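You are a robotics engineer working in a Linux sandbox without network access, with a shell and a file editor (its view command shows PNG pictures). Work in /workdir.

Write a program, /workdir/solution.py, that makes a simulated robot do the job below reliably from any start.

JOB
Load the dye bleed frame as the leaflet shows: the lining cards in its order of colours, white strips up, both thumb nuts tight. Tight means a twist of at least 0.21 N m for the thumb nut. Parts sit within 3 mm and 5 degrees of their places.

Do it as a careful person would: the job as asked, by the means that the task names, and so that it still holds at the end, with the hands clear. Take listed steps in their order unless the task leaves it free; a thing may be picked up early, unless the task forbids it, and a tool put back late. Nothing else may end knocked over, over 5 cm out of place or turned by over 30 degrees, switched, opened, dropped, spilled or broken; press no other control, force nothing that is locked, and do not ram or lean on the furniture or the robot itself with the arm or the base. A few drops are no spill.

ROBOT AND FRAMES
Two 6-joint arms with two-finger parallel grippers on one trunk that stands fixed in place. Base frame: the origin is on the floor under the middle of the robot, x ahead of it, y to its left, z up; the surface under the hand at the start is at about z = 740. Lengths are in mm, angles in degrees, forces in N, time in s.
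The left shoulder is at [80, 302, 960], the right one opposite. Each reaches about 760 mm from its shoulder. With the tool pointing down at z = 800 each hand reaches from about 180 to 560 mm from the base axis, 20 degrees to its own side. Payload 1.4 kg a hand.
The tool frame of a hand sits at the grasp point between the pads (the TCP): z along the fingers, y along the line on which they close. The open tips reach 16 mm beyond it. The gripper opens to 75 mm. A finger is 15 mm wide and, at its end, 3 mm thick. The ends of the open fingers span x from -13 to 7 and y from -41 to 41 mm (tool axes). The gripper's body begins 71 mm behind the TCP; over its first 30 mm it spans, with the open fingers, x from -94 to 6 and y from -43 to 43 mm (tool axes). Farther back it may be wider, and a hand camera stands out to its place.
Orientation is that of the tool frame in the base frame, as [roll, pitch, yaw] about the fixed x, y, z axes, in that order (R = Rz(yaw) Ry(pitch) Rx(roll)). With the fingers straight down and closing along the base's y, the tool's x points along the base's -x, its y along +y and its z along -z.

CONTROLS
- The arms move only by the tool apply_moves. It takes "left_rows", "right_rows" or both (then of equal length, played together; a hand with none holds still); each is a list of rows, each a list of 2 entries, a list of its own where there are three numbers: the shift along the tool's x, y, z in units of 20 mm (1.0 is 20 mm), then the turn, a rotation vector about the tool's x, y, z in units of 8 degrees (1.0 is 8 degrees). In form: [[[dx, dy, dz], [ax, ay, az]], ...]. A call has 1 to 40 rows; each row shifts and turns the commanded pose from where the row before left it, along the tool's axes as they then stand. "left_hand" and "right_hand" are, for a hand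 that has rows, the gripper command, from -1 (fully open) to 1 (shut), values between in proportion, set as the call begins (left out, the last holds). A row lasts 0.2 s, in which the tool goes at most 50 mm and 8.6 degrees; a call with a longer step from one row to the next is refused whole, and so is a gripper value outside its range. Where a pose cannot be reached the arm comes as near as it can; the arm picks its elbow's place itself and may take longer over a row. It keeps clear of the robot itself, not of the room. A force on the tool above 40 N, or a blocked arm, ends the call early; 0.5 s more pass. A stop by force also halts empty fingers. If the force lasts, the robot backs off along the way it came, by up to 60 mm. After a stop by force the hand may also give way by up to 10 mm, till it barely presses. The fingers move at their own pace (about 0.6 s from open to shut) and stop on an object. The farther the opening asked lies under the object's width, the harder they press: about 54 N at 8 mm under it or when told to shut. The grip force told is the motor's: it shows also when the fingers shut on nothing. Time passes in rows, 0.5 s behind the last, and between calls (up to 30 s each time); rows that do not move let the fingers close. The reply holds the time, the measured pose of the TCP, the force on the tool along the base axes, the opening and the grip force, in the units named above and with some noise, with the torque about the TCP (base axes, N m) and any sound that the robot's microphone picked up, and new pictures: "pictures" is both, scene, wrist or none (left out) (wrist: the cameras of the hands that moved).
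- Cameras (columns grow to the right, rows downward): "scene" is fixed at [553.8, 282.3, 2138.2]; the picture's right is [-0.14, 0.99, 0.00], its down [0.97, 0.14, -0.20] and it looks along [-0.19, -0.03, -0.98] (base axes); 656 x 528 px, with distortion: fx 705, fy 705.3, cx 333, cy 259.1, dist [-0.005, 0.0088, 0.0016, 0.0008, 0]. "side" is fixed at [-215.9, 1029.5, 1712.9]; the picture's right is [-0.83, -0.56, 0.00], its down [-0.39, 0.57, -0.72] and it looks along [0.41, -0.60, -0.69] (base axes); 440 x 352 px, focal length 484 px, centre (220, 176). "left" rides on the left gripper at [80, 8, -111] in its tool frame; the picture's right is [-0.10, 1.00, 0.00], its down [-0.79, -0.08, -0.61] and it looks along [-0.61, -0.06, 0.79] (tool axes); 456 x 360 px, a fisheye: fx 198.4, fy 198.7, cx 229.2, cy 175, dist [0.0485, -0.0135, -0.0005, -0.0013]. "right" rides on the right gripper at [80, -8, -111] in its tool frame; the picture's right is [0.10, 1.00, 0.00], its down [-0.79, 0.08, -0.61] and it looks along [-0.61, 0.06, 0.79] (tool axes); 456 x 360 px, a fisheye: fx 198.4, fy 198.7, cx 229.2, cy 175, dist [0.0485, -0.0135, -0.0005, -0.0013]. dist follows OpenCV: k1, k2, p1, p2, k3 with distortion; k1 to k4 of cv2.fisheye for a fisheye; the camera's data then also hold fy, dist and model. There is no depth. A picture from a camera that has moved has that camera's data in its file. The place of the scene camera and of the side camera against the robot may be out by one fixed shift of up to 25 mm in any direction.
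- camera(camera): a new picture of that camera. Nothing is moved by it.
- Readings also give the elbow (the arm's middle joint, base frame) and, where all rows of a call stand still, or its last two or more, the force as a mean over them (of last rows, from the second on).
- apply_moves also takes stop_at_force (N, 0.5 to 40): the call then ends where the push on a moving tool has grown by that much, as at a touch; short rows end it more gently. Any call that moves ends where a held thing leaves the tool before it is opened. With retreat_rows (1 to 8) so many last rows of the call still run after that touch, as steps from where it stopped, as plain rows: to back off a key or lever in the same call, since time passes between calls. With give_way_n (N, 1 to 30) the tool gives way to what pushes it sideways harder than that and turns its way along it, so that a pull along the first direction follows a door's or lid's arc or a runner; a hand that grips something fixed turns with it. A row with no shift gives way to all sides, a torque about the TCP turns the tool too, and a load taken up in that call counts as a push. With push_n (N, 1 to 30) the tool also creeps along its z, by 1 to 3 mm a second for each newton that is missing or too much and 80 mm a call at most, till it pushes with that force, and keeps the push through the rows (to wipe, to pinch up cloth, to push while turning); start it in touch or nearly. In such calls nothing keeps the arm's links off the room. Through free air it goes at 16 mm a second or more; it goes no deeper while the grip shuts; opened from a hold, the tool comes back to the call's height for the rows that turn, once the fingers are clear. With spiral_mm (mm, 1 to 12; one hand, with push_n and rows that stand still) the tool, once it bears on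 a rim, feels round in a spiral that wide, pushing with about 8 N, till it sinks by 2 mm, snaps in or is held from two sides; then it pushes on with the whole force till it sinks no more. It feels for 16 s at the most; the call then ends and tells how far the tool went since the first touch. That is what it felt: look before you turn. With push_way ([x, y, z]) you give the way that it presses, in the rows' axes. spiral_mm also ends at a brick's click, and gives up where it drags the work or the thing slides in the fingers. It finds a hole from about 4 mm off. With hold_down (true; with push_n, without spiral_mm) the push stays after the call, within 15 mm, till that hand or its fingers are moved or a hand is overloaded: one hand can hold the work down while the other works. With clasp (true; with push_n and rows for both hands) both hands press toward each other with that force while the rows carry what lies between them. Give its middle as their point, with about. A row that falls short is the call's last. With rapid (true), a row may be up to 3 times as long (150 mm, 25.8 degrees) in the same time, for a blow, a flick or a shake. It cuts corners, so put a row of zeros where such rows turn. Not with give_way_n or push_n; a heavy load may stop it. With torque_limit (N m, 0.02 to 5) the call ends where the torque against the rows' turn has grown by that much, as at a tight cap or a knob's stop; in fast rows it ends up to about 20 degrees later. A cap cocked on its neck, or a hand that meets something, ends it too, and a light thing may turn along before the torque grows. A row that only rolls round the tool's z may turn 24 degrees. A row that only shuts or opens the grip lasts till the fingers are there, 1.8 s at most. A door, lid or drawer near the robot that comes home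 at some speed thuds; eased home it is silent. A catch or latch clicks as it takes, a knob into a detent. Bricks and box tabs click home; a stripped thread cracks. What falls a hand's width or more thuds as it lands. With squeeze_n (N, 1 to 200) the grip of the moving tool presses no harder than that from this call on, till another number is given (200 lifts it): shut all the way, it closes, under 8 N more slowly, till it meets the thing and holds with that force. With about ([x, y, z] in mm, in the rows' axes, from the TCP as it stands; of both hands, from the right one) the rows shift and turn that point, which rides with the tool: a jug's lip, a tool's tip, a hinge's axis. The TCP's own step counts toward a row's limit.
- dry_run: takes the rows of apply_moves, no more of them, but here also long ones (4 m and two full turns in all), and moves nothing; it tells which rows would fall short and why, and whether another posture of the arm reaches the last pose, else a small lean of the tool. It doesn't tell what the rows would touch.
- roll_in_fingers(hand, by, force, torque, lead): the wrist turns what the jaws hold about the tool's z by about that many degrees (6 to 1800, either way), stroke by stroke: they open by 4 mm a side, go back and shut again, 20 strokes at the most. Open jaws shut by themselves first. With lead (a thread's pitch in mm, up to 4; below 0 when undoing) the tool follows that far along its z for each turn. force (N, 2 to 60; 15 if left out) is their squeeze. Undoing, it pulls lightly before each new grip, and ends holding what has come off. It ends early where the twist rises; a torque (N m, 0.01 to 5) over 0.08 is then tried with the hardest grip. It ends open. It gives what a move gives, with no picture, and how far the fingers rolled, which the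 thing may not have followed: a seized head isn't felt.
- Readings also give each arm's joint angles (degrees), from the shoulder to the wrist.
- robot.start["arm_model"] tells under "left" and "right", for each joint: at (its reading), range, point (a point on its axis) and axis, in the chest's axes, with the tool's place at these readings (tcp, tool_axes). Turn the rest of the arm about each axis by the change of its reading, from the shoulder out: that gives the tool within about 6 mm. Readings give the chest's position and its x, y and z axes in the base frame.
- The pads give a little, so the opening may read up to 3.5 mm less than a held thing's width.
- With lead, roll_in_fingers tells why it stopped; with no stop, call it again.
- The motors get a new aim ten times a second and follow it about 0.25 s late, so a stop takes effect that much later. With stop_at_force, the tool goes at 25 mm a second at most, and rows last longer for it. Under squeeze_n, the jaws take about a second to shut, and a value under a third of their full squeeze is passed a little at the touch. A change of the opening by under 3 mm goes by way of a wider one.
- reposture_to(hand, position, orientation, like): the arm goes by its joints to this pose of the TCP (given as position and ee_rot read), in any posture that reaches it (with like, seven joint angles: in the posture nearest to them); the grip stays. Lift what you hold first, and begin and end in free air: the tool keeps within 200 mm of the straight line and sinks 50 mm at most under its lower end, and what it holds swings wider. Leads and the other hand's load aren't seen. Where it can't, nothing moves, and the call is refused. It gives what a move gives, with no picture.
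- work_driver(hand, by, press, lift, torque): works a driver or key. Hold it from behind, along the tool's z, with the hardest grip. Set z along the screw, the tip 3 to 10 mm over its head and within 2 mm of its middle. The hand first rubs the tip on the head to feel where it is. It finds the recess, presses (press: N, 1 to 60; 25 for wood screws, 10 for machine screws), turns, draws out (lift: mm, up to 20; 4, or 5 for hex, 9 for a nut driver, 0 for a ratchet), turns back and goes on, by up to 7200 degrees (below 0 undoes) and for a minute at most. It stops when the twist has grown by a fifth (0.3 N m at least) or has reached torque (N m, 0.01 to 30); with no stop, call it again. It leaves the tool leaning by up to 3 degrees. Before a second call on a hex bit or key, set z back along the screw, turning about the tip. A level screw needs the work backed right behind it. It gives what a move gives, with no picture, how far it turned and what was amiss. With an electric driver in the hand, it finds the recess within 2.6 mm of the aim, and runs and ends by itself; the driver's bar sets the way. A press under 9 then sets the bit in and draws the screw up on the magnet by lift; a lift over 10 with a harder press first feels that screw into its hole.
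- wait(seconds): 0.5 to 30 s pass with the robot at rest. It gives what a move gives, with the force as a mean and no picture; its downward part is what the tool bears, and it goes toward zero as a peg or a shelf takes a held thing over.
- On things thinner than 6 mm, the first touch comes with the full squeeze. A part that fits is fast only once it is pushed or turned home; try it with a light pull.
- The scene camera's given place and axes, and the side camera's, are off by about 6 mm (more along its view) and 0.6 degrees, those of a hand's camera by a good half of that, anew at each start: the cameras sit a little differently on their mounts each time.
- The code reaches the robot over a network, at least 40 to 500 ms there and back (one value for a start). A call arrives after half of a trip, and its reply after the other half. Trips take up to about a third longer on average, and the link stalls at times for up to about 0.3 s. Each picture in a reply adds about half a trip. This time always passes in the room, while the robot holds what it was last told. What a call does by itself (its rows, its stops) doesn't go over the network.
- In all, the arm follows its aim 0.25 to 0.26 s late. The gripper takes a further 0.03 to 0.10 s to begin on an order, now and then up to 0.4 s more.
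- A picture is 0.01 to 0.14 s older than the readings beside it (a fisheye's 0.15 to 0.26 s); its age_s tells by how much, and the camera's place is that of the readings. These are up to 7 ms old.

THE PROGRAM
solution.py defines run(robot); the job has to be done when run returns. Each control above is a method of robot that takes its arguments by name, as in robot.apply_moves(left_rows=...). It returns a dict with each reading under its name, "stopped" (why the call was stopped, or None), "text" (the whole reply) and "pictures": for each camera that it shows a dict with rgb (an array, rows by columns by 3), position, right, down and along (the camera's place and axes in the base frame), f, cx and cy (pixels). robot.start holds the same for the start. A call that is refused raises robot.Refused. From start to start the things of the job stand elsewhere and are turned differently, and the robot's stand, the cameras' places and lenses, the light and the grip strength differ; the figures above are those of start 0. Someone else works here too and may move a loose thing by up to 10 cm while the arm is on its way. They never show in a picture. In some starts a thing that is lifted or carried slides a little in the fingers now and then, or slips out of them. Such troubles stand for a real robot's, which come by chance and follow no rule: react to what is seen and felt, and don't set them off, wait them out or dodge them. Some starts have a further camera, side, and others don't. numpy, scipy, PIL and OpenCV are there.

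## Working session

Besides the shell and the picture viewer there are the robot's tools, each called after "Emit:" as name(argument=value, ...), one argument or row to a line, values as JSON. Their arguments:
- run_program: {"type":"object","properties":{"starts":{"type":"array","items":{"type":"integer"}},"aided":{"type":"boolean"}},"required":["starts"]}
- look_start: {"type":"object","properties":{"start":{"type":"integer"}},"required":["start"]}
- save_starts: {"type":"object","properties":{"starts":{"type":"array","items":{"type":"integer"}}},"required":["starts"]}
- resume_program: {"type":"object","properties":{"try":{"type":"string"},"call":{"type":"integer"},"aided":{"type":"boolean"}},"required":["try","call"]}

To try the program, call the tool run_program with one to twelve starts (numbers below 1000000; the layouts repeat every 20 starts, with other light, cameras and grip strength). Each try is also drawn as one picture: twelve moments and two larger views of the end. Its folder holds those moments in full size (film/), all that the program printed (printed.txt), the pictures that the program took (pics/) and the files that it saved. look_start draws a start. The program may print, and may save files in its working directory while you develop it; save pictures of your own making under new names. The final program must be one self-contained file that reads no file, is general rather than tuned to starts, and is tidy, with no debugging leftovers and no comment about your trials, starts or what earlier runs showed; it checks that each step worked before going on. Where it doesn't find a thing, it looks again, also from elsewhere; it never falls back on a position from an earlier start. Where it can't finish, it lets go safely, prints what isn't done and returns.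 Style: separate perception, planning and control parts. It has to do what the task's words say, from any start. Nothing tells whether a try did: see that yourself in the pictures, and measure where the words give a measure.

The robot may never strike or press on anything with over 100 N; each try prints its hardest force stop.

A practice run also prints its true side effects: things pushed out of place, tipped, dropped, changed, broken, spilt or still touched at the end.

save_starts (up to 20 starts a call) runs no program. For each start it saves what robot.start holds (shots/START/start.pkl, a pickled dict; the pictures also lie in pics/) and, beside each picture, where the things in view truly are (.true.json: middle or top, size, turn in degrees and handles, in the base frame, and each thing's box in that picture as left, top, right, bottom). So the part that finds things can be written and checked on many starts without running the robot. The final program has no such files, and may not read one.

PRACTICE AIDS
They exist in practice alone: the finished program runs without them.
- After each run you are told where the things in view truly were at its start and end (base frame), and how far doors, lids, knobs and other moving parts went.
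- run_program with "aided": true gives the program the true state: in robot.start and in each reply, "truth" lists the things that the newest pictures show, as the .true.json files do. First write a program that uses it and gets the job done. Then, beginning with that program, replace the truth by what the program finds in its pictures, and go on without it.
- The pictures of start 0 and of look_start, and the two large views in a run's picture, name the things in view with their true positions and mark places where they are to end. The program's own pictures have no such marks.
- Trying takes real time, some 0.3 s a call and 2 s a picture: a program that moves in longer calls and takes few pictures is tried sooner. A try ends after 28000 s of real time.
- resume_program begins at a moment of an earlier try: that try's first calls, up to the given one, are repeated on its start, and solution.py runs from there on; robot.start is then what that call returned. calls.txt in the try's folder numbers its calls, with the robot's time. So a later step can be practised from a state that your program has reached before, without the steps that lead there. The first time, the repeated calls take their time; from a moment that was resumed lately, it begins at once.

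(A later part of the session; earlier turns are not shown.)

```bash
cd /workdir && ls && wc -l src/*.py && cat mk.sh && cat dev/pindrop.py && cat src/10_geometry.py src/20_arm_model.py src/30_solids.py src/35_kit.py
```

```text
dev
mk.sh
pics
runs
shots
solution.py
src
start0
tmp
    83 src/10_geometry.py
    77 src/20_arm_model.py
   155 src/30_solids.py
    66 src/35_kit.py
   228 src/40_edges.py
   109 src/42_spotting.py
    81 src/45_calibration.py
   357 src/47_world.py
   388 src/50_planning.py
   196 src/60_control.py
   173 src/65_insertion.py
   409 src/70_job.py
  2322 total
#!/bin/sh
# mk.sh final | mk.sh [LIMIT [SNAPSHOT]]
cd /workdir
if [ "$1" = final ]; then cat src/*.py > solution.py
else (cat src/*.py dev/trace.py; echo "LIMIT=${1:-99};RESUME='$2'") > solution.py; fi
python3 -c "import ast;ast.parse(open('solution.py').read())"; python3 -m pyflakes solution.py 2>/dev/null | head


# ---- harness: drop pins on their way
DROP=dict(armed=False,done=set(),rng=None)
def _arm_drop(j,arm,slot,bias):
    n=len(j.world.built)
    if slot.kind is PIN and n in (0,2,3) and n not in DROP['done']: DROP['done'].add(n);DROP['armed']=True
wrapf(Job,'approach',before=_arm_drop)
_follow=Arm.follow
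def follow(s,path,in_touch=False):
    if DROP['armed'] and s.load:
        DROP['armed']=False
        rng=DROP['rng']=DROP['rng'] or np.random.default_rng(int(abs(s.joints.sum())*1e4)%100000)
        k=max(1,int(len(path)*rng.uniform(0.15,1.0)));_follow(s,path[:k]);say('DROP at',s.load_shape[1][:3,3])
        s.open(s.opening+6);s.shut(200);raise Trouble('dropped on purpose')
    _follow(s,path,in_touch)
Arm.follow=follow
MAXT=16
def _truth_pins(j):
    T=j.arms[0].robot.camera(camera='scene').get('truth') or [];T=T['things'] if isinstance(T,dict) else T
    say('   true pins',[(t['centre'],t['yaw'],t['tilt']) for t in T if 'pin' in t['name'] and t['tilt']>8],'est',[(t.pose[:3,3].round().tolist(),round(yaw_of(t.pose)),round(tilt_of(t.pose))) for t in j.world.loose if t.kind is FALLEN_PIN])
wrapf(Job,'survey',lambda r,j:DROP['done'] and _truth_pins(j))
import copy
import functools
import itertools

import cv2
import numpy as np
from scipy.optimize import least_squares, linprog
from scipy.spatial.transform import Rotation

# ======================================================================================
# Geometry. A pose is a 4 x 4 matrix; lengths are in mm and angles in degrees.
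# ======================================================================================

BENCH = 740.0
ORIGIN, UP = np.zeros(3), np.array([0.0, 0.0, 1.0])
inv = np.linalg.inv
norm = np.linalg.norm


def shift(x=0.0, y=0.0, z=0.0):
    pose = np.eye(4)
    pose[:3, 3] = x, y, z
    return pose


def turn(x=0.0, y=0.0, z=0.0):
    """The turn by a rotation vector."""
    pose = np.eye(4)
    pose[:3, :3] = cv2.Rodrigues(np.radians([x, y, z]))[0]
    return pose


def motion(step, pivot=ORIGIN):
    """The pose for six numbers: the shift of the pivot and a rotation vector."""
    return shift(*(pivot + step[:3])) @ turn(*step[3:]) @ shift(*-pivot)


def as_step(pose, pivot=ORIGIN):
    return np.r_[apply(pose, pivot) - pivot, Rotation.from_matrix(pose[:3, :3]).as_rotvec(degrees=True)]


def lying(x, y, yaw=0.0, height=0.0):
    """The pose of a level thing at some height over the bench."""
    return shift(x, y, BENCH + height) @ turn(z=yaw)


def apply(pose, points):
    return np.asarray(points, float) @ pose[:3, :3].T + pose[:3, 3]


def yaw_of(pose):
    return np.degrees(np.arctan2(pose[1, 0], pose[0, 0]))


def tilt_of(pose):
    return np.degrees(np.arccos(np.clip(pose[2, 2], -1, 1)))


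def height_of(pose):
    return pose[2, 3] - BENCH


def levelled(pose, height=None):
    return lying(pose[0, 3], pose[1, 3], yaw_of(pose), height_of(pose) if height is None else height)


def wrap(angle, period=360.0):
    return (angle + period / 2) % period - period / 2


def span(radius, step=1.0):
    return step * np.arange(-(radius // step), radius // step + 1)


def unit(vector):
    return vector / (norm(vector, axis=-1, keepdims=True) + 1e-12)


def pointing(yaw=0.0, lean=0.0, side=0.0):
    """Fingers down, leant about their closing line away from the hand's camera, and tilted sideways."""
    return turn(z=yaw) @ turn(x=side) @ turn(y=-lean) @ np.diag([-1.0, 1.0, -1.0, 1.0])


# ======================================================================================
# The robot's build. The right arm is the mirror image of the left one.
# ======================================================================================

MIRROR = np.diag([1.0, -1.0, 1.0, 1.0])
JOINT_LOW = np.array([-148.0, -88.0, 2.0, -88.0, 2.0, -118.0])
JOINT_HIGH = np.array([173.0, 118.0, 175.0, 88.0, 178.0, 118.0])
SHOULDER = np.array([60.0, 300.0, 960.0])
SHOULDER_OFFSET, UPPER_ARM, FOREARM, FOREARM_BEND, WRIST_LINK = 20.0, 264.0, 252.24, 13.76, 74.0
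WRIST_IN_TOOL = np.array([-44.0, 0.0, -166.3])
HAND_AXES = turn(y=90)
FULL_OPENING = 75.0

# A finger's outline as its camera sees it: x, distance outside the pad, z (tool axes).
FINGER_OUTLINE = np.array([[8.86, 19.85, -49.0], [8.49, 6.32, -15.58], [7.48, 2.15, 12.81],
                           [6.67, -0.46, 12.98], [-4.8, -0.39, 13.37], [-21.52, -0.28, -7.0],
                           [-42.71, 1.36, -30.0]])
FINGER_ROOT = np.array([[-70.0, 2.0, -50.0], [-40.0, 0.0, -75.0], [9.0, 25.0, -75.0]])


def mirrored(side, pose):
    return pose if side == "left" else MIRROR @ pose @ MIRROR


def camera_mount(side):
    """The hand camera's nominal pose in the tool frame."""
    mount = shift(80.5, 7.9, -111.5) @ turn(-28.44, -31.39, 91.77)
    return mount if side == "left" else MIRROR @ mount @ np.diag([-1.0, 1.0, 1.0, 1.0])


def forward(side, joints):
    """The tool's pose for six joint angles."""
    pan, lift, elbow, pitch, swing, roll = joints
    pose = (shift(*SHOULDER) @ turn(z=-pan) @ shift(x=SHOULDER_OFFSET) @ turn(y=lift)
            @ shift(z=UPPER_ARM) @ turn(y=elbow - FOREARM_BEND) @ shift(z=FOREARM)
            @ turn(y=pitch + FOREARM_BEND - 90) @ shift(x=WRIST_LINK) @ turn(z=swing - 90)
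            @ turn(x=-roll) @ HAND_AXES @ shift(*-WRIST_IN_TOOL))
    return mirrored(side, pose)


def inverse(side, pose):
    """The joint angles for a tool pose; beyond reach, those of the stretched arm."""
    pose = mirrored(side, pose)
    wrist = apply(pose, WRIST_IN_TOOL) - SHOULDER
    azimuth = np.degrees(np.arctan2(wrist[1], wrist[0]))
    in_plane = turn(z=-azimuth) @ pose
    along = in_plane[:3, 2]
    swing = np.degrees(np.arcsin(np.clip(along[1], -1, 1)))
    dip = np.arctan2(-along[2], along[0])
    rest = turn(z=-swing) @ turn(y=-np.degrees(dip)) @ in_plane @ HAND_AXES.T
    roll = -np.degrees(np.arctan2(rest[2, 1], rest[1, 1]))
    out = np.hypot(wrist[0], wrist[1]) - SHOULDER_OFFSET - WRIST_LINK * np.cos(dip)
    up = wrist[2] + WRIST_LINK * np.sin(dip)
    bend = np.arccos(np.clip((out ** 2 + up ** 2 - UPPER_ARM ** 2 - FOREARM ** 2)
                             / (2 * UPPER_ARM * FOREARM), -1, 1))
    lift = np.degrees(np.arctan2(out, up)
                      - np.arctan2(FOREARM * np.sin(bend), UPPER_ARM + FOREARM * np.cos(bend)))
    elbow = np.degrees(bend) + FOREARM_BEND
    return np.array([-azimuth, lift, elbow, np.degrees(dip) - lift - elbow + 90, swing + 90, roll])


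def joint_margin(joints):
    """How far the arm is from its joints' stops and from being stretched out (degrees)."""
    stretch = (joints[2] - FOREARM_BEND - 14.0) / 2
    return min(stretch, np.min(joints - JOINT_LOW), np.min(JOINT_HIGH - joints))


def joint_effects(side, joints, point):
    """Shift of a point that rides with the tool, and the tool's turn, per degree of each joint."""
    pose = forward(side, joints)
    columns = []
    for step in 0.01 * np.eye(6):
        change = forward(side, joints + step) @ inv(pose)
        columns.append(np.r_[apply(change, point) - point, as_step(change)[3:]] / 0.01)
    return np.array(columns).T


# ======================================================================================
# Solids, of which the things of the kit are modelled. An outline is a list of rows
# (point, direction, tone); seen from the eye, the solid lies to the left of the direction,
# and the tone tells whether it is lighter (1) or darker (-1) than what is beside it.
# ======================================================================================

EDGE_SPACING = 2.0


def line(start, end, tone, trim=1.5):
    length = norm(end - start)
    along = np.linspace(trim, length - trim, max(2, int(length / EDGE_SPACING)))[:, None]
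    direction = (end - start) / length
    return np.hstack([start + along * direction, np.tile(np.r_[direction, tone], (len(along), 1))])


def circle(x, y, z, radius, tone):
    angle = np.linspace(0, 2 * np.pi, max(18, int(2 * np.pi * radius / EDGE_SPACING)), endpoint=False)
    cos, sin, one = np.cos(angle), np.sin(angle), np.ones_like(angle)
    return np.column_stack([x + radius * cos, y + radius * sin, z * one, -sin, cos, 0 * one, tone * one])


def reversed_outline(outline):
    return outline * [1, 1, 1, -1, -1, -1, 1]


NO_OUTLINE = np.zeros((0, 7))


class Block:
    """A box, of which the "top" rim, the "silhouette" or "all" of these edges are traced. Where a
    side shows, its upper edge lies lower by the bevel."""

    def __init__(self, length, width, bottom, top, x=0.0, y=0.0, traced="top", tone=0, tint=None, bevel=0.0):
        self.low = np.array([x - length / 2, y - width / 2, bottom])
        self.high = np.array([x + length / 2, y + width / 2, top])
        self.top, self.traced, self.tone, self.tint, self.bevel = top, traced, tone, tint, bevel
        self.reach = np.hypot(abs(x) + length / 2, abs(y) + width / 2)
        self.planes = np.vstack([np.c_[np.eye(3), self.high], np.c_[-np.eye(3), -self.low]])

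    def covers(self, points):
        return np.all((points[..., :2] >= self.low[:2]) & (points[..., :2] <= self.high[:2]), axis=-1)

    def corners(self):
        return np.array(list(itertools.product(*zip(self.low, self.high))))

    def outline(self, eye):
        if not self.traced:
            return NO_OUTLINE
        (x0, y0, z0), (x1, y1, z1) = self.low, self.high
        rim = np.array([[x1, y0, z1], [x1, y1, z1], [x0, y1, z1], [x0, y0, z1]])
        facing = [eye[0] > x1, eye[1] > y1, eye[0] < x0, eye[1] < y0]
        drop = (z1 - z0) * UP
        edges = []
        for start, end, side_shows in zip(rim, np.roll(rim, -1, axis=0), facing):
            side_shows = side_shows and z1 > z0
            if not side_shows or self.traced != "silhouette":
                upper = self.bevel * side_shows * UP
                edges.append(line(start - upper, end - upper, 0 if side_shows else self.tone))
            if side_shows and self.traced != "top":
                edges.append(line(start - drop, end - drop, self.tone))
        return np.vstack(edges)


class Mark:
    """A circle on a face: the mouth of a hole or the rim of a bush."""

    planes = None

    def __init__(self, radius, top, x=0.0, y=0.0, tone=-1, tint=None):
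        self.radius, self.top, self.centre = radius, top, np.array([x, y])
        self.tone, self.tint, self.reach = tone, tint, np.hypot(x, y) + radius

    def covers(self, points):
        return norm(points[..., :2] - self.centre, axis=-1) <= self.radius

    def corners(self):
        return circle(*self.centre, self.top, self.radius, 0)[:, :3]

    def outline(self, eye):
        return circle(*self.centre, self.top, self.radius, self.tone)


class Patch(Mark):
    """A round area that is only known by its tint."""

    def outline(self, eye):
        return NO_OUTLINE


class Rod(Mark):
    """An upright cylinder. Its "sides" and its rims at "top" and "bottom" can be traced."""

    def __init__(self, radius, bottom, top, x=0.0, y=0.0, traced=("sides",), tone=0, tint=None, chamfer=0.0):
        super().__init__(radius, top, x, y, tone, tint)
        self.bottom, self.traced, self.chamfer = bottom, traced, chamfer
        angle = np.radians(np.arange(0, 360, 30))
        normals = np.c_[np.cos(angle), np.sin(angle)]
        self.planes = np.vstack([np.c_[normals, 0 * angle, normals @ self.centre + radius * np.cos(np.pi / 12)],
                                 [0, 0, 1, top - chamfer], [0, 0, -1, -bottom - chamfer]])

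    def corners(self):
        rim = super().corners()
        return np.vstack([rim, rim - (self.top - self.bottom) * UP])

    def outline(self, eye):
        edges = [NO_OUTLINE]
        to_eye = eye[:2] - self.centre
        distance = max(norm(to_eye), self.radius + 1e-3)
        low, high = self.bottom + self.chamfer, self.top - self.chamfer
        if "sides" in self.traced:
            inward = self.radius / distance
            across = np.array([-to_eye[1], to_eye[0]]) * np.sqrt(1 - inward ** 2)
            for sign, start, end in ((1, low, high), (-1, high, low)):
                foot = self.centre + (to_eye * inward + sign * across) * inward
                edges.append(line(np.r_[foot, start], np.r_[foot, end], self.tone))
        for name, z in (("top", high), ("bottom", low)):
            if name in self.traced:
                rim = circle(*self.centre, z, self.radius, self.tone)
                near = (rim[:, :2] - self.centre) @ to_eye > self.radius ** 2
                if name == "top":
                    rim[near, 6] = 0
                    edges.append(rim[~near] if self.chamfer else rim)
                else:
                    edges.append(rim[near])
        return np.vstack(edges)


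class Roller(Block):
    """A chamfered cylinder on its side, along x or, `crosswise`, along y."""

    def __init__(self, radius, length, chamfer, crosswise=False, tint=None):
        super().__init__(*np.roll([length, 2 * radius], crosswise), 0, 2 * radius, tint=tint)
        self.rod = Rod(radius, 0, length, chamfer=chamfer)
        self.ends = [circle(0, 0, z, radius - chamfer, 0) for z in (0, length)]
        self.laid = turn(z=90 * crosswise) @ shift(-length / 2, 0, radius) @ turn(y=90)
        self.planes = (self.rod.planes * [1, 1, 1, -1]) @ inv(self.laid) * [1, 1, 1, -1]

    def outline(self, eye):
        outline = np.vstack([self.rod.outline(apply(inv(self.laid), eye))] + self.ends)
        return np.c_[apply(self.laid, outline[:, :3]), outline[:, 3:6] @ self.laid[:3, :3].T, outline[:, 6]]


def hides(solid, eye, points, margin):
    """Which points the solid, grown by the margin, hides from the eye (all in its frame)."""
    if solid.planes is None:
        return np.zeros(len(points), bool)
    normals, limits = solid.planes[:, :3], solid.planes[:, 3] + margin
    rate = (points - eye) @ normals.T
    crossing = (limits - normals @ eye) / np.where(np.abs(rate) < 1e-9, 1e-9, rate)
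    enter = np.where(rate <= -1e-9, crossing, 0.0).max(axis=1)
    leave = np.where(rate > -1e-9, crossing, 1.0).min(axis=1)
    return enter < np.minimum(leave, 1.0)


# ======================================================================================
# The kit. A part's frame lies in the middle of its underside, x along its length.
# Bevelled parts are modelled as small as they look.
# ======================================================================================


class Kind:
    """A kind of thing: its solids, the height of its upper face, its width, and the turn after
    which it looks the same (0 for round things)."""

    def __init__(self, name, solids, face, width, period=180):
        self.name, self.solids, self.face, self.width, self.period = name, solids, face, width, period
        self.is_round = period == 0


HOLES = [(27.0, 35.0), (27.0, -35.0), (-27.0, 35.0), (-27.0, -35.0)]
STUDS = [(43.0, 0.0), (-43.0, 0.0)]
DECK, HOLE_FLOOR, PIN_TOP, STUD_TOP, TRAY_FLOOR, RAIL_TOP = 18.0, 4.0, 64.0, 86.0, 4.0, 12.0

MOUTHS = [Mark(5.4, DECK, *hole) for hole in HOLES]
SHANKS = [Rod(4, DECK, STUD_TOP, *stud) for stud in STUDS]
BASE = Kind("base", [Block(129.6, 95.7, 0, DECK, tint="filled")] + MOUTHS + SHANKS
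            + [Block(14, 70, 0, DECK - 1, end, traced=None, tint="plain") for end in (-52, 52)], DECK, 96)
PIN = Kind("pin", [Rod(5, 0, 60, traced=("sides", "top", "bottom"), chamfer=1.5)], 60, 10, 0)
FALLEN_PIN = Kind("fallen pin", [Roller(5, 60, 1.5, tint="steel")]
                  + [Patch(3.5, 0, end, tint="not steel") for end in (-38, 38)], 5, 10)
PIN_BY_ENDS = Kind("fallen pin (by its ends)", [Roller(5, 60, 1.5, crosswise=True)], 5, 60)
PLATE = Kind("plate", [Block(75, 57, 0, 6, traced="all", tint="pale", bevel=1.5)], 6, 58)
CARDS = {colour: Kind(colour + " card", [Block(74.7, 56.7, 0, 3, traced="silhouette", tint=colour),
                                         Block(18.1, 53.7, 3, 3, tone=1, tint="plain")], 3, 57)
         for colour in ("red", "green", "yellow", "purple")}
TOP_PLATE = Kind("top plate", [Block(116, 56, 0, 8, traced="all", tone=-1, tint="dark")]
                 + [Mark(4.7, 8, *stud, tone=0) for stud in STUDS], 8, 56)
WASHER = Kind("washer", [Rod(12, 0, 3, traced=("top", "bottom"), tint="yellow"), Mark(4.5, 3, tone=0)], 3, 24, 0)
NUT = Kind("thumb nut", [Rod(14, 5, 16, traced=("sides", "top", "bottom"), tone=-1, tint="dark"),
                         Rod(9, 0, 5, traced=(), tone=-1), Mark(6.9, 16, tone=1, tint="bright"), Mark(4.3, 16)],
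           16, 28, 0)
LAYERS = [*CARDS.values(), TOP_PLATE, PLATE]

TRAY_ROWS = (-100.0, 0.0, 100.0)
RAILS = [row + side for row in TRAY_ROWS for side in (-16.0, 16.0)]
RAIL = Kind("rail", [Block(20, 5.6, 0, RAIL_TOP - TRAY_FLOOR)], RAIL_TOP - TRAY_FLOOR, 5.6)
TRAY = Kind("tray", [Block(210, 270, 0, TRAY_FLOOR, tint="filled")]
            + [Block(189, 5.6, TRAY_FLOOR, RAIL_TOP, 0, rail) for rail in RAILS], TRAY_FLOOR, 210)
HOMES = {PIN: [shift(x, 21.5, TRAY_FLOOR) for x in (-66.0, -22.0, 22.0, 66.0)],
         WASHER: [shift(x, -25.0, RAIL_TOP) for x in (-30.0, 30.0)]}
PIN_TRAY = Kind("pin tray", [Block(228, 83, 0, TRAY_FLOOR, tint="filled"), Block(168, 26, TRAY_FLOOR, 18, 0, 21.5)]
                + [Block(14, 26, TRAY_FLOOR, RAIL_TOP, *home[:2, 3], traced=None, tint="yellow")
                   for home in HOMES[WASHER]], TRAY_FLOOR, 83, 360)
LEAFLET_HEIGHT, LEAFLET_SLOPE, LEAFLET_ROW = 303.0, 60.0, 88.0
LEAFLET = Kind("leaflet", [Block(LEAFLET_HEIGHT, 425, -20, 0)], 0, 425, 360)

FIXTURES = {TRAY: 2, PIN_TRAY: 1, BASE: 1}
PARTS = {**dict.fromkeys(LAYERS, 1), PLATE: 5, NUT: 2, WASHER: 2, FALLEN_PIN: 4}
KIT = {**FIXTURES, **PARTS}


def is_same_part(kind, other):
    return kind is other or {kind, other} <= {PIN, FALLEN_PIN, PIN_BY_ENDS}


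def stood_up(held):
    """The pose of a fallen pin in the tool frame as that of a pin whose top is the gripped end."""
    return held @ turn(z=180 * (inv(held)[0, 3] < 0)) @ FALLEN_PIN.solids[0].laid
```

```bash
cd /workdir && cat src/70_job.py
```

```text
# ======================================================================================
# Control: the job, step by step.
# ======================================================================================

AIM_BIASES = (0.4, 0.4, 1.4, -0.6, 0.4, 1.4, -0.6, 2.4, -1.6)
CALIBRATION_LOOKS = [(0, 10, 150), (60, 10, 125), (-60, 10, 125), (0, 0, 110), (0, 30, 125)]
SWEEP = [lying(430, y) for y in sorted(span(600, 200), key=abs)] + [lying(340, y) for y in range(-500, 600, 200)]
FAR = 520.0
MOST_TRIES = 10


class Job:
    def __init__(self, robot):
        self.robot, self.world = robot, World()
        self.arms = [Arm(robot, side) for side in ("left", "right")]
        self.scene, self.first_picture, self.scene_error = None, None, np.eye(4)
        self.begun, self.drawn = None, {}

    # ---- getting about

    def go(self, arm, joints):
        for other in self.arms:
            if other is not arm:
                self.park(other)
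        self.travel(arm, joints)

    def travel(self, arm, joints):
        arm.follow(plan_route(arm, joints, arm.spheres(), Obstacles(self.world.shapes())))

    def park(self, arm):
        if not arm.is_parked():
            self.travel(arm, PARKED)
        if not arm.aim_known:
            arm.take_aim()

    def look_at(self, arm, target, yaw, lean, distance):
        joints = viewpoint(arm, target, yaw, lean, distance, Obstacles(self.world.shapes()))
        if joints is None:
            return None
        self.go(arm, joints)
        return arm.look()

    @property
    def builder(self):
        return min(self.arms, key=lambda arm: distance_from(arm, self.world.base.pose))

    # ---- looking round

    def survey(self):
        for arm in self.arms:
            self.park(arm)
        picture = self.robot.camera(camera="scene")["pictures"]["scene"]
        self.scene = View(picture, camera_pose(picture) @ self.scene_error, earlier=self.first_picture).without(
            [shape for arm in self.arms for shape in arm.shapes()])
        self.first_picture = self.first_picture or picture
        self.world.survey(self.scene)
        self.seek(FIXTURES)
        if not self.world.base:
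            raise Trouble("the base is not to be seen")

    def seek(self, kinds):
        """Goes over the bench with the hands' cameras while things of some kinds are lacking."""
        arms = [arm for arm in self.arms if arm.calibration.done] or self.arms
        for place in SWEEP:
            if any(self.world.lacking(kind) for kind in kinds):
                view = self.look_at(min(arms, key=lambda arm: distance_from(arm, place)), place[:3, 3], 0, 10, 190)
                if view:
                    self.world.add_from(view, kinds)

    def frame_views(self, arm):
        """Views of the frame from several sides, each with the base's pose in it."""
        arm.open(FULL_OPENING)
        for yaw in (0, 60, -60):
            view = self.look_at(arm, self.world.base.pose[:3, 3] + 50 * UP, yaw, 10, 110)
            if view:
                yield view, self.world.locate_base(view, 30)

    def calibrate(self, arm):
        """Finds the arm's errors from several looks at the big things near it."""
        world, first = self.world, not any(one.calibration.done for one in self.arms)
        calibration = arm.calibration = Calibration(arm.side)
        things = sorted(world.trays, key=lambda tray: distance_from(arm, tray.pose) + 150 * (tray.kind is PIN_TRAY))
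        things = [world.base] * (arm is self.builder) + things
        expected = {thing: thing.pose for thing in things if thing is things[0] or distance_from(arm, thing.pose) < 620}
        looks = [(things[0], look) for look in CALIBRATION_LOOKS] + [(thing, (0, 0, 150)) for thing in list(expected)[1:]]
        poses = {}
        arm.open(FULL_OPENING)
        for thing, (yaw, lean, distance) in looks:
            view = self.look_at(arm, thing.pose[:3, 3] + 15 * UP, yaw, lean, distance + 0.25 * (thing.kind.width - 96))
            if view:
                calibration.see_fingers(view.picture, arm.opening)
                found = world.sight(view, thing, len(calibration.sightings) < 2 or thing not in poses)
                if found:
                    calibration.add(thing, arm.joints, view, found)
                    if abs(wrap(yaw_of(found.pose) - yaw_of(expected[thing]))) > 90:
                        expected[thing] = expected[thing] @ turn(z=180)
                    poses = calibration.refine(expected, 25 if first else 5)
                    for one, pose in poses.items():
                        world.move(one, pose)
        if len(calibration.sightings) < 4:
            raise Trouble(f"the {arm.side} arm's looks do not agree")
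        calibration.done = True
        overseen = {thing: pose for thing, pose in poses.items() if thing.view.picture is self.scene.picture}
        if first and overseen:
            error = camera_error(self.scene, expected, overseen)
            self.scene_error = self.scene_error @ error
            self.scene = View(self.scene.picture, self.scene.pose @ error, self.scene.blind)
            world.survey(self.scene)

    def ready(self, arm):
        if not arm.calibration.done:
            self.calibrate(arm)
        return arm

    def read_order(self):
        arm = self.ready(self.builder)
        self.seek(PARTS)
        pose = self.world.leaflet.pose
        for lean, distance in ((50, 230), (40, 270), (58, 200)):
            outward = np.degrees(np.arctan2(*(pose[:2, 3] - mirrored(arm.side, shift(*SHOULDER))[:2, 3])[::-1]))
            view = self.look_at(arm, apply(pose, [26, 0, 0]), -outward, lean, distance)
            colours = view and read_leaflet(view, pose)
            if colours:
                return colours
        colours = read_leaflet(self.scene, pose)
        if not colours:
            raise Trouble("the leaflet cannot be read")
        return colours

    # ---- picking up and putting down

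    def close_on(self, arm, thing, grasp, sag):
        """Grips a thing that seems `sag` mm higher than it is; gives it with its pose in the tool frame."""
        tool, rise = grasp.tool(thing, self.world)
        tool = shift(z=sag) @ tool
        arm.glide(shift(z=4) @ tool, 5)
        arm.settle(tool, ORIGIN, LOOSE, 4, tries=5)
        depth = height_of(tool) - 3 * (rise > 0)
        for _ in range(3):
            arm.dip(ORIGIN, depth)
            if rise > 0 or abs(height_of(arm.pose) - depth) < 1.3:
                break
        arm.shut(HANDLING[thing.kind].squeeze)
        if not arm.holds(thing.kind):
            self.world.miss(thing)
            raise Trouble(f"the fingers missed the {thing.kind.name}")
        held = inv(arm.pose) @ shift(z=sag) @ thing.pose @ turn(z=grasp.yaw)
        return Thing(thing.kind, shift(y=-apply(held, (HANDLING[thing.kind].tips + 4) * UP)[1]) @ held)

    def pick_up(self, arm, thing, onward):
        kind, world = thing.kind, self.world
        for doubt in (30, 10, 10):
            _, grasp = plan_grasp(arm, thing, world, onward)
            if not grasp:
                raise Trouble(f"the {kind.name} cannot be gripped")
            planned = grasp.tool(thing, world)[0]
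            self.go(arm, raised(arm, arm.calibration.joints(planned), 45))
            if abs(arm.opening - opening_for(kind)) > 1.5:
                arm.open(opening_for(kind))
            sag = world.find(arm.look(), thing, doubt)
            tool = shift(z=sag) @ grasp.tool(thing, world)[0]
            if norm((tool - planned)[:3, 3]) < 12 and joint_margin(arm.calibration.joints(shift(z=18) @ tool)) > 1:
                break
        arm.glide(shift(z=18) @ tool)
        arm.load = self.close_on(arm, thing, grasp, world.find(arm.look(), thing, 5))
        world.loose.remove(thing)
        arm.rise(34 if kind is PIN else 24, 5)
        arm.watch_load(arm.look(), clear=True)

    def put_down(self, arm, places=None):
        """Lays the held part at the best of some resting places, or wherever there is room."""
        kind, held = arm.load.kind, arm.load.pose
        places = places or resting_places(kind, self.world, arm, arm, lambda _: 0.0)
        _, plan = plan_rest(arm, kind, held, places, Obstacles(self.world.shapes()))
        if not plan:
            raise Trouble(f"there is no room for the {kind.name}")
        seat, placement = plan
        self.go(arm, arm.calibration.joints(shift(z=15 + placement.drop) @ seat @ placement.attitude @ inv(held)))
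        arm.watch_load(arm.look(), clear=True)
        tool = seat @ placement.attitude @ inv(arm.load.pose)
        arm.glide(shift(z=5) @ tool, 5)
        arm.settle(tool, arm.load.pose[:3, 3], 1.5 * LOOSE, 5, tries=3)
        arm.dip(arm.load.pose[:3, 3], height_of(seat) - 1.5)
        self.world.put(kind, levelled(arm.load_shape[1], height_of(seat)))
        arm.let_go()
        arm.rise(25)

    def slide(self, arm, tray, ways):
        """Slides a tray by one of its rails, by the first of some shifts that has room."""
        world = self.world
        view = self.look_at(arm, tray.pose[:3, 3], 0, 5, 150)
        found = view and world.locate(view, tray, 25)
        if not found:
            return
        world.move(tray, levelled(found.pose, 0.0))
        plan = plan_slide(arm, tray, ways, world)
        if not plan:
            return
        rail, grasp, way = plan
        arm.open(opening_for(RAIL))
        self.go(arm, arm.calibration.joints(shift(z=20) @ grasp.tool(rail, world)[0]))
        found = world.locate(arm.look(), tray, 5) or found
        rail.pose = levelled(found.pose, 0.0) @ inv(tray.pose) @ rail.pose
        self.close_on(arm, rail, grasp, height_of(found.pose))
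        start = arm.pose
        self.drawn.setdefault(tray, (arm, tray.pose[:3, 3]))
        arm.glide(shift(*way) @ start, 4, in_touch=True)
        arm.open(opening_for(RAIL))
        world.move(tray, levelled(arm.pose @ inv(start) @ tray.pose, 0.0))
        arm.rise(25)

    def push_back(self, tray):
        """Returns a tray that was drawn nearer to where it stood."""
        arm, place = self.drawn[tray]
        self.survey()
        way = place - tray.pose[:3, 3]
        if norm(way) > 25:
            self.slide(arm, tray, [share * way for share in (1.1, 0.7)])
            if norm(place - tray.pose[:3, 3]) > 35:
                raise Trouble("a tray is not back in its place")

    def fetch(self, slot):
        """Gets a part for the slot into the building hand, by way of a better place if need be."""
        world, builder, thing = self.world, self.builder, self.nearest(slot.kind)
        onward = filling_cost(builder, slot, thing.kind, world)
        easiest = min(cost + onward(held) for cost, _, held in grips_for(thing.kind, True))
        bearable = easiest + (7.0 if thing.kind is FALLEN_PIN else 3.2)
        if plan_grasp(builder, thing, world, onward)[0] > bearable:
            nearer = self.ready(min(self.arms, key=lambda arm: distance_from(arm, thing.pose)))
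            view = self.look_at(nearer, thing.pose[:3, 3], 0, 5, 90)
            if view:
                world.find(view, thing, 30)
            tray = world.tray_under(thing)
            if (tray and tray.kind is TRAY and tray not in self.drawn and distance_from(nearer, thing.pose) > FAR
                    and plan_grasp(nearer, thing, world)[0] > 4.0):
                self.slide(nearer, tray, ways_nearer(nearer, thing))
        leaning = thing.kind is FALLEN_PIN and tilt_of(thing.pose) > 3
        if leaning or plan_grasp(builder, thing, world, onward)[0] > bearable:
            relay = plan_relay([arm for arm in self.arms if arm.calibration.done], builder, thing, world, onward)
            if relay:
                thing.kind, thing.pose = relay.kind, relay.pose
                self.pick_up(relay.carrier, thing, relay.onward)
                self.put_down(relay.carrier, relay.places)
                thing = world.loose[-1]
        self.pick_up(builder, thing, onward)
        if thing.kind is FALLEN_PIN:
            builder.load = Thing(PIN, stood_up(builder.load.pose))

    def nearest(self, kind):
        """The part to take next. A fallen pin goes first, while the frame is still open."""
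        things = [thing for thing in self.world.loose if is_same_part(thing.kind, kind)]
        if not things:
            raise Trouble(f"no {kind.name} is to be seen")
        return min(things, key=lambda thing: (self.world.misses_at(thing.pose), thing.kind is kind,
                                              distance_from(self.builder, thing.pose)))

    # ---- getting lost parts back

    def is_filled(self, arm, slot):
        votes = [self.world.is_filled(view, deck, slot.kind, slot.seat) for view, deck in self.frame_views(arm)]
        return 2 * sum(votes) >= max(1, len(votes))

    def retrieve(self, arm, slot):
        """Seeks a lacking part on the bench, then on the frame and in the pins' sockets."""
        world, kind = self.world, slot.kind
        self.seek([FALLEN_PIN if kind is PIN else kind])
        if world.lacking(kind) and kind in LAYERS:
            self.lift_out(arm, slot)
        elif world.lacking(kind):
            for view, deck in self.frame_views(arm):
                world.add_from_frame(view, deck, kind)
        if world.lacking(kind) and kind in HOMES:
            world.stock(kind)

    def lift_out(self, arm, slot):
        """Shuts the fingers over a layer's seat, so as to take out the layer if it is stuck there."""
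        world, stuck = self.world, shift(z=12) @ slot.seat
        thing = Thing(slot.kind, world.base.pose @ stuck)
        _, grasp = plan_grasp(arm, thing, world, filling_cost(arm, slot, slot.kind, world))
        if grasp:
            rise = STUD_TOP + 20 - stuck[2, 3]
            self.go(arm, raised(arm, arm.calibration.joints(grasp.tool(thing, world)[0]), rise))
            thing.pose = world.locate_base(arm.look(), 30) @ stuck
            arm.glide(shift(z=rise) @ grasp.tool(thing, world)[0])
            try:
                arm.load = self.close_on(arm, thing, grasp, 0.0)
            except Trouble:
                arm.open(FULL_OPENING)
            arm.rise(rise, 4)
            if arm.load:
                arm.watch_load(arm.look(), world.posts(world.base.pose), clear=True)

    # ---- building

    def fill(self, slot):
        """Fills a slot, going on from wherever an earlier try has left its part."""
        world, arm = self.world, self.ready(self.builder)
        for one in self.arms:
            if one.load and (one is not arm or one.load.kind is not slot.kind):
                self.put_down(one)
        astray = not arm.load and (slot is self.begun or world.lacking(slot.kind))
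        if not (astray and self.is_filled(arm, slot)):
            if astray and world.lacking(slot.kind):
                self.retrieve(arm, slot)
            if not arm.load:
                self.fetch(slot)
            self.begun = slot
            self.put_in(arm, slot)
        if slot.kind is NUT:
            self.tighten(slot)
        world.built.append((slot.kind, slot.seat))

    def put_in(self, arm, slot):
        """Leads the held part to its seat and checks it there; lays it aside if it does not go in."""
        for bias in AIM_BIASES:
            insertion = self.approach(arm, slot, bias)
            if not insertion:
                break
            if insertion.lead_down():
                insertion.release()
                view = arm.look()
                deck = self.world.locate_base(view, 5)
                if self.world.is_filled(view, deck, slot.kind, slot.seat) or self.is_filled(arm, slot):
                    return
                raise Trouble(f"the {slot.kind.name} does not sit right")
            insertion.withdraw()
        self.put_down(arm)
        raise Trouble(f"the {slot.kind.name} does not go in as it was held")

    def approach(self, arm, slot, bias):
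        """Brings the held part over its slot, planning anew if the base or the part has moved.
        Gives the insertion that can begin there, or None."""
        world = self.world
        for _ in range(4):
            _, placement = plan_filling(arm, slot, arm.load.pose, world, Obstacles(world.shapes()))
            if not placement:
                break
            insertion = Insertion(world, arm, slot, placement, bias)
            planned = insertion.tool(insertion.clear_height)
            self.go(arm, raised(arm, arm.calibration.joints(planned), 27 if slot.kind is PIN else 12))
            insertion.watch(120, clear=True)
            now = insertion.tool(insertion.clear_height)
            if norm(as_step(inv(planned) @ now)) < 10 and joint_margin(arm.calibration.joints(now)) > 1:
                return insertion
        return None

    def tighten(self, slot):
        arm = self.builder
        screwing = Screwing(self.world, arm, slot)
        arm.open(opening_for(NUT))
        self.go(arm, arm.calibration.joints(screwing.tool(screwing.first, -25)))
        screwing.descend()
        screwing.tighten()

    # ---- the whole

    def lift_clear(self, arm):
        """Frees a hand from whatever it was at, keeping what it holds well."""
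        if arm.load and not arm.holds(arm.load.kind):
            arm.load = None
        if not arm.is_parked():
            if not arm.load and arm.opening < 60:
                arm.open(arm.opening + 12)
            arm.rise(max(20.0, STUD_TOP + 30 - height_of(arm.pose)))
            if not arm.aim_known:
                arm.take_aim()

    def retire(self):
        for arm in self.arms:
            self.lift_clear(arm)
        for arm in self.arms:
            if arm.load:
                self.put_down(arm)
            self.park(arm)

    def persist(self, step, *arguments):
        """Does a step; after trouble, looks at the whole bench again and tries anew."""
        for attempt in range(MOST_TRIES):
            try:
                if attempt or not self.scene:
                    for arm in self.arms:
                        self.lift_clear(arm)
                    self.survey()
                return step(*arguments)
            except (Trouble, self.robot.Refused) as trouble:
                print(f"Trouble: {trouble}.")
        raise Trouble("nothing helped")

    def run(self):
        steps = {}
        try:
            slots = assembly(self.persist(self.read_order))
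            steps = {f"step {number}, the {slot.kind.name}": (self.fill, slot) for number, slot in enumerate(slots, 1)}
            steps["the check of the first thumb nut"] = self.tighten, slots[-2]
            for name in list(steps):
                self.persist(*steps[name])
                del steps[name]
            print("The frame is loaded and both thumb nuts are tight.")
        except Trouble:
            print("Not done:", "; ".join(steps) or "everything")
        for step in [(self.retire,)] + [(self.push_back, tray) for tray in self.drawn] + [(self.retire,)]:
            try:
                self.persist(*step)
            except Trouble:
                print("Not done: tidying up")


def run(robot):
    Job(robot).run()
```

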